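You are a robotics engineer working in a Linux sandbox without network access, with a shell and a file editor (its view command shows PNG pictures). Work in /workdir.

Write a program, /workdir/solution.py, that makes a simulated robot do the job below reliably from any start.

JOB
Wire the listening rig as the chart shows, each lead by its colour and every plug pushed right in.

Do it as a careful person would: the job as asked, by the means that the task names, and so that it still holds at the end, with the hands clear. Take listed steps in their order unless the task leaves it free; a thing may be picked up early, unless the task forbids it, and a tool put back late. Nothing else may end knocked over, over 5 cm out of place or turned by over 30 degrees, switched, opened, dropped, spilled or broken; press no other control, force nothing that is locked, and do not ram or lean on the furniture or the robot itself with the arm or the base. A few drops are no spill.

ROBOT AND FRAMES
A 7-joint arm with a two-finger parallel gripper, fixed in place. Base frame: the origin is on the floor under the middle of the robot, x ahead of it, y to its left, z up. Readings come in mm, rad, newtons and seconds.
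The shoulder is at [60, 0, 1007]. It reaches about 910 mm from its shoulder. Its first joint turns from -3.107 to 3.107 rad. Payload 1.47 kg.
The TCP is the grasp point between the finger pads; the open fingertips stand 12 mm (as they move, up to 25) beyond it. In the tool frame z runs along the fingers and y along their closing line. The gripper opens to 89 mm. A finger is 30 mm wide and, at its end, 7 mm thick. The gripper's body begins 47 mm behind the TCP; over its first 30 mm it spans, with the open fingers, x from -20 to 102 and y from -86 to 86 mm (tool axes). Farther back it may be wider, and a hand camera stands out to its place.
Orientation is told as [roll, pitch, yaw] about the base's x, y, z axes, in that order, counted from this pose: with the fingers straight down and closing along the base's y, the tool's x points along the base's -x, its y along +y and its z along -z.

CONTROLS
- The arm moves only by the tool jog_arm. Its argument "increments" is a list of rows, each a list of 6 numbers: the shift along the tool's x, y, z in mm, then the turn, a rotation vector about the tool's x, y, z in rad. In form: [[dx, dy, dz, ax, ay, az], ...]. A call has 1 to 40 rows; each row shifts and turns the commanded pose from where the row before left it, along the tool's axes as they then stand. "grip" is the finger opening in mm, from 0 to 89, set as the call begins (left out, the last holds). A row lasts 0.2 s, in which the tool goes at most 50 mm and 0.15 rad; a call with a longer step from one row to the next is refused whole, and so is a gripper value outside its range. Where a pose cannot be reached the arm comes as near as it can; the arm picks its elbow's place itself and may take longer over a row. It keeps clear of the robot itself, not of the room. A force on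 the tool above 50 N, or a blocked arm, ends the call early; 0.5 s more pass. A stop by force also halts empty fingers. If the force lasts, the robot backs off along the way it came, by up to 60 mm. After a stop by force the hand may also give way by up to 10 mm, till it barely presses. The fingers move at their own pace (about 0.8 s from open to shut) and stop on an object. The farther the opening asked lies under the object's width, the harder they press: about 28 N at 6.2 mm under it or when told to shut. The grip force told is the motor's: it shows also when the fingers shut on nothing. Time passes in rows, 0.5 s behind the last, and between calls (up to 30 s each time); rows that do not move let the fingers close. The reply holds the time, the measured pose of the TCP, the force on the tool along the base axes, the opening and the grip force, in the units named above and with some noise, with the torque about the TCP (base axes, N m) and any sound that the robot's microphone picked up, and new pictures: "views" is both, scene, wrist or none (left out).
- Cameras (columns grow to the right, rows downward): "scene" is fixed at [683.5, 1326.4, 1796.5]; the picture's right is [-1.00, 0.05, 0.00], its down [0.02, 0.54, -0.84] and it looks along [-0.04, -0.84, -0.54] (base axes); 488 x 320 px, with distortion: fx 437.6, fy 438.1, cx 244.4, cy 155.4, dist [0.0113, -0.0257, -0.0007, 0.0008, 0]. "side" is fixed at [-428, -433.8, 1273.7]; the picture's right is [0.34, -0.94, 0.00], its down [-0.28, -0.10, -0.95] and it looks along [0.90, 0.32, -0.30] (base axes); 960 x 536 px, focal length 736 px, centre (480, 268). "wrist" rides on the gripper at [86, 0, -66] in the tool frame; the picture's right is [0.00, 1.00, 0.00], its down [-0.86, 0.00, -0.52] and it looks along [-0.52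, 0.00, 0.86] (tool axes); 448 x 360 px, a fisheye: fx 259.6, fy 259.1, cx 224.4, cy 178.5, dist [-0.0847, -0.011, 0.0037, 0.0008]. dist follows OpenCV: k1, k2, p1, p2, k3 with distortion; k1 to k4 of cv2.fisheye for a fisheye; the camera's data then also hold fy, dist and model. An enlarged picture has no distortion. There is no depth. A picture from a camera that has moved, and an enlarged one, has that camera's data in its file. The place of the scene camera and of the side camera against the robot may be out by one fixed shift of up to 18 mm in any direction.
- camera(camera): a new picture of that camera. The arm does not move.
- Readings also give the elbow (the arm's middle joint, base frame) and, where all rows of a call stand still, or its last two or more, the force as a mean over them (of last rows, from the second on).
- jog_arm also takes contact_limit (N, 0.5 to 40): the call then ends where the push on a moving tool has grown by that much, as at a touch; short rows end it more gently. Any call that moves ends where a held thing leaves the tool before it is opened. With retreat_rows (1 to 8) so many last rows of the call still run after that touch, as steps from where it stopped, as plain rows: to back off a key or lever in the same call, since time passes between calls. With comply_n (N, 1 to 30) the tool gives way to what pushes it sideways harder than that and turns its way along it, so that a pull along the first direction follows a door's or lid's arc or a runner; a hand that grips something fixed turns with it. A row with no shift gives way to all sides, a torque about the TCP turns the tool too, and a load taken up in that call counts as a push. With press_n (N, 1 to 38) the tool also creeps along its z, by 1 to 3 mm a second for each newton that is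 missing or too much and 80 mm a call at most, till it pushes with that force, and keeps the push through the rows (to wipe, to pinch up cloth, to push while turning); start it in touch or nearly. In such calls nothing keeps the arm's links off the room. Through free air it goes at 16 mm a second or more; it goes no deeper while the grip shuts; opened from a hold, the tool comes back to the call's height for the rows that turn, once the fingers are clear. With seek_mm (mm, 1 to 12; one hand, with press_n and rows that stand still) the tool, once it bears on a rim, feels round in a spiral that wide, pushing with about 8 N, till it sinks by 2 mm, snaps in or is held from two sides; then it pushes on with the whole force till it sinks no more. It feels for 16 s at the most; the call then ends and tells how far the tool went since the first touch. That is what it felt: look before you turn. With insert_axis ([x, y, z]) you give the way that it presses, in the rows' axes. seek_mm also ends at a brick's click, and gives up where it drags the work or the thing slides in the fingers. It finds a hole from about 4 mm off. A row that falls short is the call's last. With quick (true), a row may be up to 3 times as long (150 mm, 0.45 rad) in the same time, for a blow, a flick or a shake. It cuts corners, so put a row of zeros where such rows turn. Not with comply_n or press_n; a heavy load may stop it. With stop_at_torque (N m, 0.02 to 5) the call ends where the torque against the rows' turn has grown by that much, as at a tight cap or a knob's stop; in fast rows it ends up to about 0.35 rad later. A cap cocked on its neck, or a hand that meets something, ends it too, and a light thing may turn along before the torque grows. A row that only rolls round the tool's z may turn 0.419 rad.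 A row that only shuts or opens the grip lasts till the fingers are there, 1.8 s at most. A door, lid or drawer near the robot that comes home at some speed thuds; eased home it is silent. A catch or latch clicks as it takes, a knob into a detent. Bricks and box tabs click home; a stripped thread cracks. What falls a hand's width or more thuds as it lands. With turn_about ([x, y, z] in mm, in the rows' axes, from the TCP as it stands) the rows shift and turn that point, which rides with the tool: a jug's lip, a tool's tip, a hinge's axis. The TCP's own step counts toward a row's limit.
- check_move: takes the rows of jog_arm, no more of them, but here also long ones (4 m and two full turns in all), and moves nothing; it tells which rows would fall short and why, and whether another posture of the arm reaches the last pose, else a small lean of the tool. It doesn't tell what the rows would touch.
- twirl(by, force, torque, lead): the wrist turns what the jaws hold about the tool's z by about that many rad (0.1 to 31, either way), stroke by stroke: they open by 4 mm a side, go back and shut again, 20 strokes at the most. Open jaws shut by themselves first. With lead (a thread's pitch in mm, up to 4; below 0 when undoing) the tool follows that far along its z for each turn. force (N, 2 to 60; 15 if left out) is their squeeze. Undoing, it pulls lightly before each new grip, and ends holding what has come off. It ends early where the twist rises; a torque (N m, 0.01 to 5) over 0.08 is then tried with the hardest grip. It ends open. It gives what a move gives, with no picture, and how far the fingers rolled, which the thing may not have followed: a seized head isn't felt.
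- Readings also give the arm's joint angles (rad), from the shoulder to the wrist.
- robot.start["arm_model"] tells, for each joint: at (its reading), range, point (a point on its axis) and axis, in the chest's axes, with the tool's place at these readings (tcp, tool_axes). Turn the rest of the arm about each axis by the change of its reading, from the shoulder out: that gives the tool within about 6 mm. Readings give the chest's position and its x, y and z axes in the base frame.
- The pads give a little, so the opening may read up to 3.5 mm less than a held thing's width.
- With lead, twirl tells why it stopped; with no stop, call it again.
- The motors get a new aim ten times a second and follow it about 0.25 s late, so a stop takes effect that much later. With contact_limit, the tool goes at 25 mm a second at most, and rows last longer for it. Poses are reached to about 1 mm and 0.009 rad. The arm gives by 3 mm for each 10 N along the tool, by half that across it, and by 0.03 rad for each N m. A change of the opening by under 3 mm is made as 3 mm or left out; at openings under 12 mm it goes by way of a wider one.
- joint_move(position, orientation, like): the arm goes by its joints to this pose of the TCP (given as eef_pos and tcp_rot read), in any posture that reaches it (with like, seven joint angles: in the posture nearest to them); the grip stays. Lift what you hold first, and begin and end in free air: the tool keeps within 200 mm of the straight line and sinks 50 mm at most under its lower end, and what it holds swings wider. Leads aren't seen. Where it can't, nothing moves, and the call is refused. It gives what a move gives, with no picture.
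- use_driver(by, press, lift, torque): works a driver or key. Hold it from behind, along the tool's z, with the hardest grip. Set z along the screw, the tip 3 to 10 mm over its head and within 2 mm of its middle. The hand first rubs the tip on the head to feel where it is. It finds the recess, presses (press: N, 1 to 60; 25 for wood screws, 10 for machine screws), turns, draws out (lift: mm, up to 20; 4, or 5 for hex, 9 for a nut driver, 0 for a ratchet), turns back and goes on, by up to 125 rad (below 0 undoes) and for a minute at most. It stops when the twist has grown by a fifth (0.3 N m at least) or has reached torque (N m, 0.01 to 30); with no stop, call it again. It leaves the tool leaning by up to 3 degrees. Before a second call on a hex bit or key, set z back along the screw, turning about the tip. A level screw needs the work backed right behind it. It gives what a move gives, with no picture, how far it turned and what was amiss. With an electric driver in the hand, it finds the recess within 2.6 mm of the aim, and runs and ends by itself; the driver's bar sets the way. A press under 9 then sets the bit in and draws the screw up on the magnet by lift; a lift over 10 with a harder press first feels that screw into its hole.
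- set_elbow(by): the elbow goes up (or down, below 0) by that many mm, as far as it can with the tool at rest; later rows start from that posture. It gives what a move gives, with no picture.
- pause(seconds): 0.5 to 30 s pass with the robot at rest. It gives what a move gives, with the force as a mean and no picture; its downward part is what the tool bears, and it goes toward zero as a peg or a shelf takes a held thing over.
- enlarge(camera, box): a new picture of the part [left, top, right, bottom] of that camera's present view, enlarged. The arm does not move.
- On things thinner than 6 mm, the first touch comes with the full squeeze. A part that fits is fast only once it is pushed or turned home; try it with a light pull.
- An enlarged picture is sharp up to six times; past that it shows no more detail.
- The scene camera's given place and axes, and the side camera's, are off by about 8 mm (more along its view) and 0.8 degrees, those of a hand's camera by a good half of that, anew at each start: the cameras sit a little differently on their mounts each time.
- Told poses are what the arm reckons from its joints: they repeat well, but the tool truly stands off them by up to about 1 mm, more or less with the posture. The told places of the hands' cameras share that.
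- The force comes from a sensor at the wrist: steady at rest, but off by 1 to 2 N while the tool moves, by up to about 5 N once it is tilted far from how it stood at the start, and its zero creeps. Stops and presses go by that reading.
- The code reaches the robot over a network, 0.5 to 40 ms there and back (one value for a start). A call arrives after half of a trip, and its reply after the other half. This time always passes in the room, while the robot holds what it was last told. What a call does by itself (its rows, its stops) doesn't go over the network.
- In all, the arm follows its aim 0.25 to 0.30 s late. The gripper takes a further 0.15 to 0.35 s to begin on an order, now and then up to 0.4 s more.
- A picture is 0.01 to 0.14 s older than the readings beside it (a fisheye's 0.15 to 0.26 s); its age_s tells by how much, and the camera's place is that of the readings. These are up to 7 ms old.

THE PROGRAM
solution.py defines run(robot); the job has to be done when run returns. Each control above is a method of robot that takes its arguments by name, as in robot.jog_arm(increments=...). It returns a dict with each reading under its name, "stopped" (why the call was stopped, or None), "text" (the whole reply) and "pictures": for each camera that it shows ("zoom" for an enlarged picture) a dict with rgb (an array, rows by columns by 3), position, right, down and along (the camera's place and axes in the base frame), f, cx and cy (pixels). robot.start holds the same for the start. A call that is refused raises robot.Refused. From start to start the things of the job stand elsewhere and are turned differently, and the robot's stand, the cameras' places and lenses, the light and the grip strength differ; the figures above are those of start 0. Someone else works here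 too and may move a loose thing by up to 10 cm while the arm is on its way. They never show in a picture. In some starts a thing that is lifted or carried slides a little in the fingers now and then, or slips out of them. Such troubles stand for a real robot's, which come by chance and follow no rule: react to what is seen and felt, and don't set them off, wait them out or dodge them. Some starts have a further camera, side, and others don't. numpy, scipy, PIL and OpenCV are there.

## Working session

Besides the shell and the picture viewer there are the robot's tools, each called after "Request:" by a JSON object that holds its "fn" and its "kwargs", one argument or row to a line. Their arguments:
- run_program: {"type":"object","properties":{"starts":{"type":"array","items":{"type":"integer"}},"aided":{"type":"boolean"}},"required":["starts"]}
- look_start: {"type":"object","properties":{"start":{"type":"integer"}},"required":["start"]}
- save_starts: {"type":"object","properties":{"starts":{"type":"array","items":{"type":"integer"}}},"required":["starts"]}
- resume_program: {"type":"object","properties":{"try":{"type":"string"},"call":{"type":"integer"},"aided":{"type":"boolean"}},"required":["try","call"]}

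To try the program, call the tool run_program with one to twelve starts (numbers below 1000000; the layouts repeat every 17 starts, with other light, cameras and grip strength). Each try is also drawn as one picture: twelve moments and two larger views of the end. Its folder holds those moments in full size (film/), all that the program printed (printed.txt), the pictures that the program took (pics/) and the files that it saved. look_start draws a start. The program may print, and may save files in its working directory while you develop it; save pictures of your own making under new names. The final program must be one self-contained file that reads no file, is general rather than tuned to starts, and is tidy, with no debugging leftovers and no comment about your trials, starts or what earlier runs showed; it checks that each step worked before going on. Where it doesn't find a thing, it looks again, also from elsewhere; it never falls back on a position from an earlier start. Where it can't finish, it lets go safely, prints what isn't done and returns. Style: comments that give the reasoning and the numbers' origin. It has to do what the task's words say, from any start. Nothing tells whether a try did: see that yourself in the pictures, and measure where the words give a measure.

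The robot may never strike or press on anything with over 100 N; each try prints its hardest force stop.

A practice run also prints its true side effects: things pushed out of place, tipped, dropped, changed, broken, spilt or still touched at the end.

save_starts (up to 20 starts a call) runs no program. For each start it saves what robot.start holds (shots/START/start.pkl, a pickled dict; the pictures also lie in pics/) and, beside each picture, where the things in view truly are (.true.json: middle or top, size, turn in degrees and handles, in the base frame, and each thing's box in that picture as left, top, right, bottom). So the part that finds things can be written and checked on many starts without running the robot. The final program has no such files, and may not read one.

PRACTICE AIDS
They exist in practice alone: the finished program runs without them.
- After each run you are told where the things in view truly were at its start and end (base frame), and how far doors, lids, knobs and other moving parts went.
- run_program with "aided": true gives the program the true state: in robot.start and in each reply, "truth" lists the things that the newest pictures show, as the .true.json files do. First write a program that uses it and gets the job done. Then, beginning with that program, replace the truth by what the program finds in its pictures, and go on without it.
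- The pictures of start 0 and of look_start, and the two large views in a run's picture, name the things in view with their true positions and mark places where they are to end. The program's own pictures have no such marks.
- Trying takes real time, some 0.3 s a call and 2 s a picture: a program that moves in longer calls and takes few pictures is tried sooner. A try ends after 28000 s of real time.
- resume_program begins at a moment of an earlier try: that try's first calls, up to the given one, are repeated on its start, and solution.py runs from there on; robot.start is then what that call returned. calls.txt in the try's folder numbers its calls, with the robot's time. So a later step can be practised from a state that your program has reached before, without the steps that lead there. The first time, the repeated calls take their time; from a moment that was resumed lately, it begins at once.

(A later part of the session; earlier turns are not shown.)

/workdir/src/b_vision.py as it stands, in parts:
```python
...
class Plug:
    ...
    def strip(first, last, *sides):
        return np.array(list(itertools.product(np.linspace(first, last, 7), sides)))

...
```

View /workdir/runs/022_start777014/film.png

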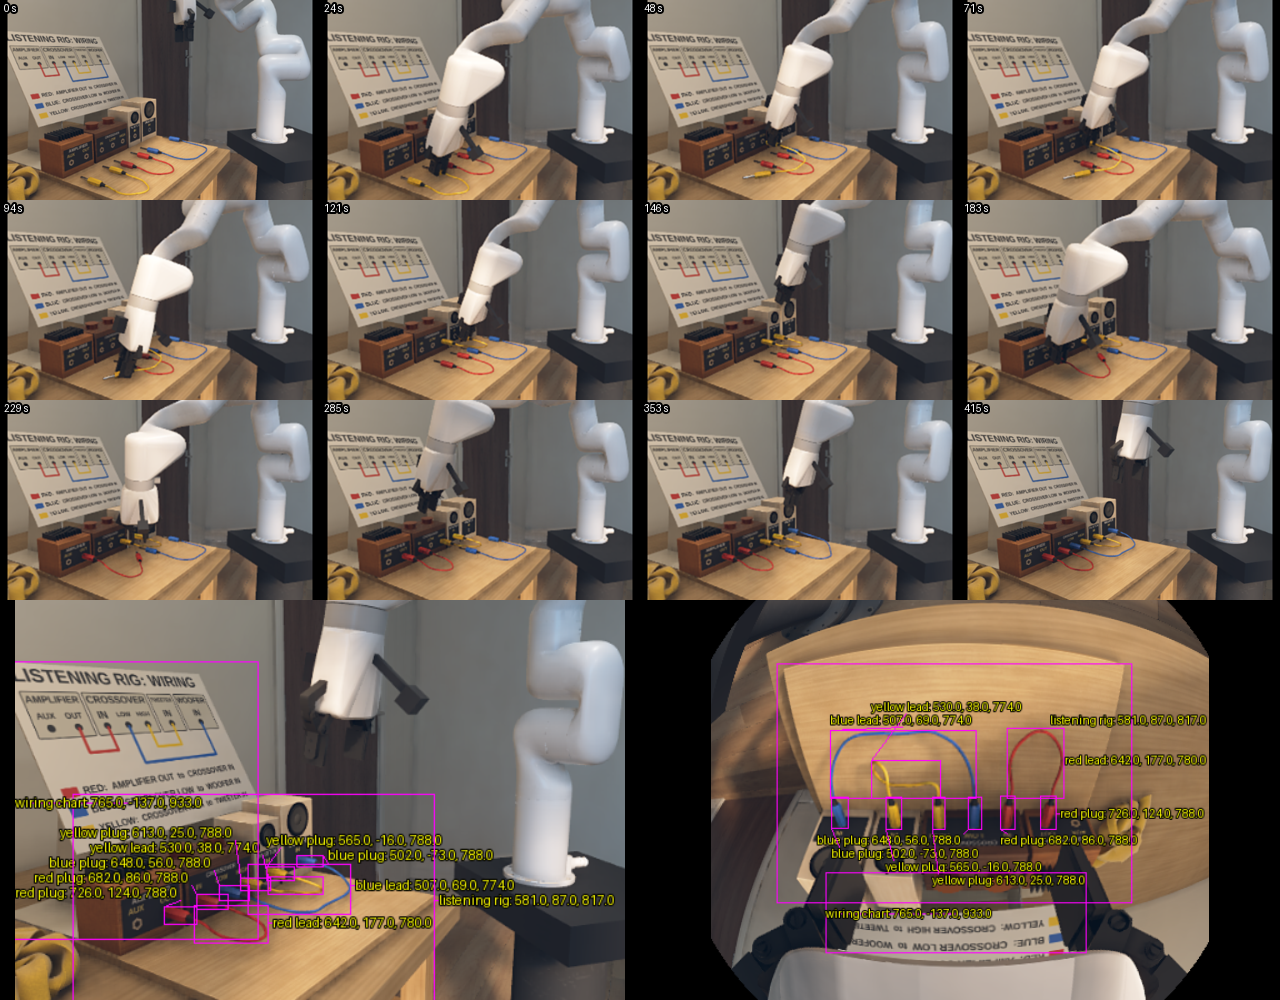

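```bash
cd /workdir && cat > dev/seat.py <<'E'
import numpy as np,sys
# per try: red, red, blue, blue, yellow, yellow plug (x y), then the rig's middle
def check(name,v):
    P=np.array(v[:12],float).reshape(6,2); c=np.array(v[12:],float)
    u=np.linalg.svd(P-P.mean(0))[2][0]; u*=np.sign(u@(P[3]+P[2]-P[0]-P[1])); n=np.array([-u[1],u[0]])
    a=(P-c)@u; d=(P-c)@n; a=np.concatenate([np.sort(a[i:i+2]) for i in (0,2,4)])
    off=a-np.array([50,108,154,348,200,263]); print(name,'socket error',np.round(abs(off-off.mean()).max(),1),'depth',np.round(d.min(),1),np.round(d.max(),1))
for l in sys.stdin:
    if l.strip(): w=l.split(); check(w[0],[float(x) for x in w[1:]])
E
python3 dev/seat.py <<'E'
20417 782 11 739 -28 706 -60 565 -194 627 -135 673 -92 639 -31
31250 762 125 724 81 694 47 568 -100 623 -36 664 11 624 68
47777 745 -23 705 -66 674 -99 541 -241 600 -179 642 -133 605 -74
53891 763 -31 720 -70 688 -103 550 -239 610 -179 655 -136 620 -75
84526 591 -345 532 -346 487 -346 293 -346 378 -346 440 -345 457 -279
95318 783 -4 740 -43 706 -74 562 -204 625 -147 671 -105 639 -43
123457 687 185 647 144 615 111 480 -28 539 33 583 78 546 137
481516 593 -515 535 -516 490 -516 296 -517 381 -517 443 -516 460 -449
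68209 712 77 670 37 636 6 496 -128 557 -70 603 -27 569 34
79158 672 18 631 -23 598 -55 461 -192 521 -132 566 -88 530 -28
250011 759 132 720 89 689 55 559 -89 616 -26 658 21 620 78
777014 726 124 682 86 648 56 502 -73 565 -16 613 25 581 87
E
python3 -c "
for s in (340010,425011,510013,595014,680015,765002,850008,935007): print(s,s%17,end='; ')"
```

```text
20417 socket error 0.4 depth 66.6 67.9
31250 socket error 0.7 depth 66.7 67.5
47777 socket error 0.4 depth 67.3 68.0
53891 socket error 0.6 depth 66.4 68.7
84526 socket error 0.7 depth 66.0 67.2
95318 socket error 0.6 depth 67.4 67.9
123457 socket error 0.7 depth 67.5 67.7
481516 socket error 0.5 depth 66.9 67.5
68209 socket error 0.5 depth 66.4 67.6
79158 socket error 0.2 depth 67.1 67.9
250011 socket error 0.1 depth 66.4 66.8
777014 socket error 0.6 depth 66.8 68.1
340010 10; 425011 11; 510013 13; 595014 14; 680015 15; 765002 2; 850008 8; 935007 7; 
```

Request:
{"fn": "run_program", "kwargs": {
  "starts": [340010,425011,510013,595014,680015,765002,850008,935007]
}}

```text
start 340010: the program ran to its end; ended at 416 s after 280 calls; force stops 0; side effects: none; picture: runs/023_start340010/film.png
truly, at the start (base frame, mm): red lead middle [538.0, 58.0, 757.0]; red plug middle [633.0, 19.0, 761.0], turned -134.0 degrees; red plug middle [581.0, -35.0, 761.0], turned -134.0 degrees; blue lead middle [418.0, -42.0, 757.0]; blue plug middle [546.0, -71.0, 761.0], turned -134.0 degrees; blue plug middle [452.0, -168.0, 761.0], turned -134.0 degrees; yellow lead middle [622.0, 144.0, 757.0]; yellow plug middle [716.0, 105.0, 761.0], turned -134.0 degrees; yellow plug middle [664.0, 51.0, 761.0], turned -134.0 degrees; listening rig middle [586.0, -33.0, 817.0], turned -134.0 degrees
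truly, at the end (base frame, mm): red lead middle [639.0, 60.0, 780.0]; red plug middle [727.0, 15.0, 788.0], turned -134.0 degrees; red plug middle [687.0, -27.0, 788.0], turned -133.0 degrees; blue lead middle [514.0, -60.0, 774.0]; blue plug middle [656.0, -60.0, 788.0], turned -134.0 degrees; blue plug middle [522.0, -201.0, 788.0], turned -134.0 degrees; yellow lead middle [540.0, -89.0, 774.0]; yellow plug middle [580.0, -139.0, 788.0], turned -134.0 degrees; yellow plug middle [624.0, -94.0, 788.0], turned -133.0 degrees; listening rig middle [587.0, -35.0, 817.0], turned -134.0 degrees
Done: all plugs are home as the chart shows.

start 425011: the program ran to its end; ended at 398 s after 277 calls; force stops 0; side effects: none; picture: runs/023_start425011/film.png
truly, at the start (base frame, mm): red lead middle [515.0, 47.0, 757.0]; red plug middle [610.0, 10.0, 761.0], turned -133.0 degrees; red plug middle [559.0, -45.0, 761.0], turned -133.0 degrees; blue lead middle [397.0, -56.0, 757.0]; blue plug middle [525.0, -82.0, 761.0], turned -133.0 degrees; blue plug middle [434.0, -181.0, 761.0], turned -133.0 degrees; yellow lead middle [596.0, 135.0, 757.0]; yellow plug middle [691.0, 98.0, 761.0], turned -133.0 degrees; yellow plug middle [640.0, 43.0, 761.0], turned -133.0 degrees
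truly, at the end (base frame, mm): red lead middle [615.0, 52.0, 780.0]; red plug middle [704.0, 9.0, 788.0], turned -133.0 degrees; red plug middle [665.0, -34.0, 788.0], turned -132.0 degrees; blue lead middle [492.0, -69.0, 774.0]; blue plug middle [634.0, -68.0, 788.0], turned -133.0 degrees; blue plug middle [503.0, -210.0, 788.0], turned -133.0 degrees; yellow lead middle [519.0, -98.0, 774.0]; yellow plug middle [560.0, -148.0, 788.0], turned -133.0 degrees; yellow plug middle [603.0, -101.0, 788.0], turned -132.0 degrees; listening rig middle [565.0, -43.0, 817.0], turned -133.0 degrees; wiring chart middle [779.0, -263.0, 933.0], turned -138.0 degrees
Done: all plugs are home as the chart shows.

start 510013: the program ran to its end; ended at 387 s after 266 calls; force stops 0; side effects: none; picture: runs/023_start510013/film.png
truly, at the start (base frame, mm): red lead middle [542.0, 65.0, 757.0]; red plug middle [636.0, 25.0, 761.0], turned -135.0 degrees; red plug middle [583.0, -28.0, 761.0], turned -135.0 degrees; blue lead middle [421.0, -33.0, 757.0]; blue plug middle [548.0, -64.0, 761.0], turned -135.0 degrees; blue plug middle [453.0, -160.0, 761.0], turned -135.0 degrees; yellow lead middle [626.0, 150.0, 757.0]; yellow plug middle [720.0, 110.0, 761.0], turned -135.0 degrees; yellow plug middle [667.0, 57.0, 761.0], turned -135.0 degrees; listening rig middle [588.0, -27.0, 817.0], turned -135.0 degrees
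truly, at the end (base frame, mm): red lead middle [642.0, 67.0, 780.0]; red plug middle [730.0, 21.0, 788.0], turned -135.0 degrees; red plug middle [689.0, -21.0, 788.0], turned -135.0 degrees; blue lead middle [515.0, -49.0, 774.0]; blue plug middle [657.0, -53.0, 788.0], turned -135.0 degrees; blue plug middle [520.0, -191.0, 788.0], turned -135.0 degrees; yellow lead middle [541.0, -80.0, 774.0]; yellow plug middle [580.0, -131.0, 788.0], turned -135.0 degrees; yellow plug middle [624.0, -86.0, 788.0], turned -134.0 degrees; listening rig middle [588.0, -27.0, 817.0], turned -135.0 degrees; wiring chart middle [823.0, -253.0, 933.0], turned -136.0 degrees
Done: all plugs are home as the chart shows.

start 595014: the program ran to its end; ended at 418 s after 280 calls; force stops 0; side effects: none; picture: runs/023_start595014/film.png
truly, at the start (base frame, mm): red lead middle [526.0, 117.0, 757.0]; red plug middle [622.0, 82.0, 761.0], turned -132.0 degrees; red plug middle [572.0, 26.0, 761.0], turned -132.0 degrees; blue lead middle [410.0, 12.0, 757.0]; blue plug middle [539.0, -11.0, 761.0], turned -132.0 degrees; blue plug middle [449.0, -112.0, 761.0], turned -132.0 degrees; yellow lead middle [605.0, 207.0, 757.0]; yellow plug middle [701.0, 172.0, 761.0], turned -132.0 degrees; yellow plug middle [651.0, 116.0, 761.0], turned -132.0 degrees; listening rig middle [577.0, 28.0, 817.0], turned -132.0 degrees; wiring chart middle [808.0, -222.0, 933.0], turned -129.0 degrees
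truly, at the end (base frame, mm): red lead middle [626.0, 123.0, 780.0]; red plug middle [717.0, 82.0, 788.0], turned -131.0 degrees; red plug middle [679.0, 38.0, 788.0], turned -131.0 degrees; blue lead middle [507.0, -2.0, 774.0]; blue plug middle [648.0, 3.0, 788.0], turned -131.0 degrees; blue plug middle [521.0, -143.0, 788.0], turned -131.0 degrees; yellow lead middle [535.0, -31.0, 774.0]; yellow plug middle [577.0, -79.0, 788.0], turned -131.0 degrees; yellow plug middle [618.0, -32.0, 788.0], turned -131.0 degrees; listening rig middle [579.0, 25.0, 817.0], turned -131.0 degrees
Done: all plugs are home as the chart shows.

start 680015: the program ran to its end; ended at 402 s after 279 calls; force stops 0; side effects: none; picture: runs/023_start680015/film.png
truly, at the start (base frame, mm): red lead middle [548.0, 134.0, 757.0]; red plug middle [644.0, 100.0, 761.0], turned -131.0 degrees; red plug middle [594.0, 43.0, 761.0], turned -131.0 degrees; blue lead middle [433.0, 29.0, 757.0]; blue plug middle [561.0, 6.0, 761.0], turned -131.0 degrees; blue plug middle [472.0, -95.0, 761.0], turned -131.0 degrees; yellow lead middle [627.0, 224.0, 757.0]; yellow plug middle [723.0, 190.0, 761.0], turned -131.0 degrees; yellow plug middle [674.0, 133.0, 761.0], turned -131.0 degrees; listening rig middle [599.0, 45.0, 817.0], turned -131.0 degrees
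truly, at the end (base frame, mm): red lead middle [648.0, 142.0, 780.0]; red plug middle [738.0, 101.0, 788.0], turned -131.0 degrees; red plug middle [700.0, 57.0, 788.0], turned -131.0 degrees; blue lead middle [528.0, 18.0, 774.0]; blue plug middle [669.0, 23.0, 788.0], turned -132.0 degrees; blue plug middle [541.0, -123.0, 788.0], turned -132.0 degrees; yellow lead middle [555.0, -11.0, 774.0]; yellow plug middle [597.0, -59.0, 788.0], turned -132.0 degrees; yellow plug middle [639.0, -12.0, 788.0], turned -131.0 degrees; listening rig middle [600.0, 45.0, 817.0], turned -131.0 degrees; wiring chart middle [822.0, -179.0, 933.0], turned -134.0 degrees
Done: all plugs are home as the chart shows.

start 765002: the program ran to its end; ended at 416 s after 275 calls; force stops 0; side effects: none; picture: runs/023_start765002/film.png
truly, at the start (base frame, mm): red lead middle [490.0, -181.0, 757.0]; red plug middle [527.0, -276.0, 761.0], turned -180.0 degrees; red plug middle [452.0, -276.0, 761.0], turned -180.0 degrees; blue lead middle [335.0, -164.0, 757.0]; blue plug middle [402.0, -276.0, 761.0], turned -180.0 degrees; blue plug middle [267.0, -276.0, 761.0], turned -180.0 degrees; yellow lead middle [610.0, -181.0, 757.0]; yellow plug middle [647.0, -276.0, 761.0], turned -180.0 degrees; yellow plug middle [572.0, -276.0, 761.0], turned -180.0 degrees; listening rig middle [457.0, -278.0, 817.0], turned -180.0 degrees; wiring chart middle [461.0, -594.0, 933.0], turned 180.0 degrees
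truly, at the end (base frame, mm): red lead middle [562.0, -251.0, 780.0]; red plug middle [591.0, -346.0, 788.0], turned 180.0 degrees; red plug middle [532.0, -346.0, 788.0], turned -180.0 degrees; blue lead middle [390.0, -243.0, 774.0]; blue plug middle [487.0, -346.0, 788.0], turned 180.0 degrees; blue plug middle [293.0, -347.0, 788.0], turned 180.0 degrees; yellow lead middle [386.0, -282.0, 774.0]; yellow plug middle [378.0, -346.0, 788.0], turned 180.0 degrees; yellow plug middle [440.0, -346.0, 788.0], turned -179.0 degrees; listening rig middle [457.0, -279.0, 817.0], turned -180.0 degrees; wiring chart middle [461.0, -594.0, 933.0], turned 180.0 degrees
Done: all plugs are home as the chart shows.

start 850008: the program ran to its end; ended at 416 s after 283 calls; force stops 0; side effects: none; picture: runs/023_start850008/film.png
truly, at the start (base frame, mm): red lead middle [493.0, -350.0, 757.0]; red plug middle [530.0, -445.0, 761.0], turned -180.0 degrees; red plug middle [455.0, -445.0, 761.0], turned -180.0 degrees; blue lead middle [337.0, -334.0, 757.0]; blue plug middle [405.0, -446.0, 761.0], turned -180.0 degrees; blue plug middle [270.0, -446.0, 761.0], turned -180.0 degrees; yellow lead middle [612.0, -350.0, 757.0]; yellow plug middle [650.0, -445.0, 761.0], turned -180.0 degrees; yellow plug middle [575.0, -445.0, 761.0], turned -180.0 degrees; listening rig middle [460.0, -448.0, 817.0], turned -180.0 degrees; wiring chart middle [443.0, -754.0, 933.0], turned 180.0 degrees
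truly, at the end (base frame, mm): red lead middle [566.0, -422.0, 780.0]; red plug middle [594.0, -517.0, 788.0], turned 180.0 degrees; red plug middle [536.0, -517.0, 788.0], turned -180.0 degrees; blue lead middle [393.0, -414.0, 774.0]; blue plug middle [490.0, -517.0, 788.0], turned 180.0 degrees; blue plug middle [296.0, -516.0, 788.0], turned 180.0 degrees; yellow lead middle [390.0, -452.0, 774.0]; yellow plug middle [381.0, -516.0, 788.0], turned 180.0 degrees; yellow plug middle [444.0, -517.0, 788.0], turned -180.0 degrees; listening rig middle [461.0, -449.0, 817.0], turned 180.0 degrees; wiring chart middle [443.0, -754.0, 933.0], turned 180.0 degrees
Done: all plugs are home as the chart shows.

start 935007: the program ran to its end; ended at 416 s after 277 calls; force stops 0; side effects: none; picture: runs/023_start935007/film.png
truly, at the start (base frame, mm): red lead middle [556.0, 16.0, 757.0]; red plug middle [651.0, -21.0, 761.0], turned -133.0 degrees; red plug middle [600.0, -76.0, 761.0], turned -133.0 degrees; blue lead middle [438.0, -85.0, 757.0]; blue plug middle [565.0, -112.0, 761.0], turned -133.0 degrees; blue plug middle [473.0, -211.0, 761.0], turned -133.0 degrees; yellow lead middle [638.0, 104.0, 757.0]; yellow plug middle [733.0, 66.0, 761.0], turned -133.0 degrees; yellow plug middle [682.0, 11.0, 761.0], turned -133.0 degrees; listening rig middle [605.0, -74.0, 817.0], turned -133.0 degrees
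truly, at the end (base frame, mm): red lead middle [656.0, 21.0, 780.0]; red plug middle [745.0, -23.0, 788.0], turned -133.0 degrees; red plug middle [706.0, -66.0, 788.0], turned -133.0 degrees; blue lead middle [533.0, -99.0, 774.0]; blue plug middle [674.0, -99.0, 788.0], turned -133.0 degrees; blue plug middle [541.0, -241.0, 788.0], turned -133.0 degrees; yellow lead middle [559.0, -129.0, 774.0]; yellow plug middle [599.0, -179.0, 788.0], turned -133.0 degrees; yellow plug middle [643.0, -133.0, 788.0], turned -133.0 degrees; listening rig middle [605.0, -74.0, 817.0], turned -133.0 degrees; wiring chart middle [817.0, -287.0, 933.0], turned -133.0 degrees
Done: all plugs are home as the chart shows.
```

```bash
cd /workdir && python3 dev/seat.py <<'E'
340010 727 15 687 -27 656 -60 522 -201 580 -139 624 -94 587 -35
425011 704 9 665 -34 634 -68 503 -210 560 -148 603 -101 565 -43
510013 730 21 689 -21 657 -53 520 -191 580 -131 624 -86 588 -27
595014 717 82 679 38 648 3 521 -143 577 -79 618 -32 579 25
680015 738 101 700 57 669 23 541 -123 597 -59 639 -12 600 45
765002 591 -346 532 -346 487 -346 293 -347 378 -346 440 -346 457 -279
850008 594 -517 536 -517 490 -517 296 -516 381 -516 444 -517 461 -449
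935007 745 -23 706 -66 674 -99 541 -241 599 -179 643 -133 605 -74
E
cmp solution.py runs/023_start935007/solution.py && cmp solution.py runs/022_start20417/solution.py && echo "same file as tried"; cat runs/02[23]_start*/printed.txt | sort | uniq -c; grep -nE "DBG|dbg|truth|pickle|open\(|^import|^from" solution.py; tail -32 solution.py
```

```text
340010 socket error 0.5 depth 66.6 67.5
425011 socket error 0.5 depth 67.2 67.7
510013 socket error 0.4 depth 67.1 67.5
595014 socket error 0.5 depth 66.5 66.9
680015 socket error 0.2 depth 66.3 67.1
765002 socket error 0.7 depth 66.8 67.5
850008 socket error 0.0 depth 67.3 68.1
935007 socket error 0.4 depth 67.2 68.2
same file as tried
     20 Done: all plugs are home as the chart shows.
10:import itertools
12:import cv2
13:import numpy as np
14:from scipy.ndimage import map_coordinates
15:from scipy.optimize import least_squares
16:from scipy.spatial.transform import Rotation
                return
            try:
                self.advance(colour)
            except Setback as setback:
                print(f"Setback with the {colour} lead: {setback}.")
                self.recover()
            self.survey([colour])

    def run(self):
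        try:
            self.find_rig()
            self.read_chart()
            self.calibrate()
            self.survey(COLOURS, height_spread=8.0)     # the calibration has shifted the rig
            # The lead with the longest way goes first, while no seated plugs are in its way.
            order = sorted(COLOURS, key=self.way, reverse=True)
            for colour in order * 2:                    # a lead that failed may be free by the second round
                self.wire(colour)
        except (GiveUp, self.hand.robot.Refused) as trouble:
            print(f"Giving up: {trouble}.")
            if self.rig:
                self.recover()
        undone = [f"{colour} plug into {SOCKET_NAMES[socket]}"
                  for colour, sockets in self.chart.items() for socket in sockets if socket not in self.home]
        if undone or not self.chart:
            print("Not done:", ", ".join(undone) or "any of the leads")
        else:
            print("Done: all plugs are home as the chart shows.")


def run(robot):
    Wiring(robot).run()
```

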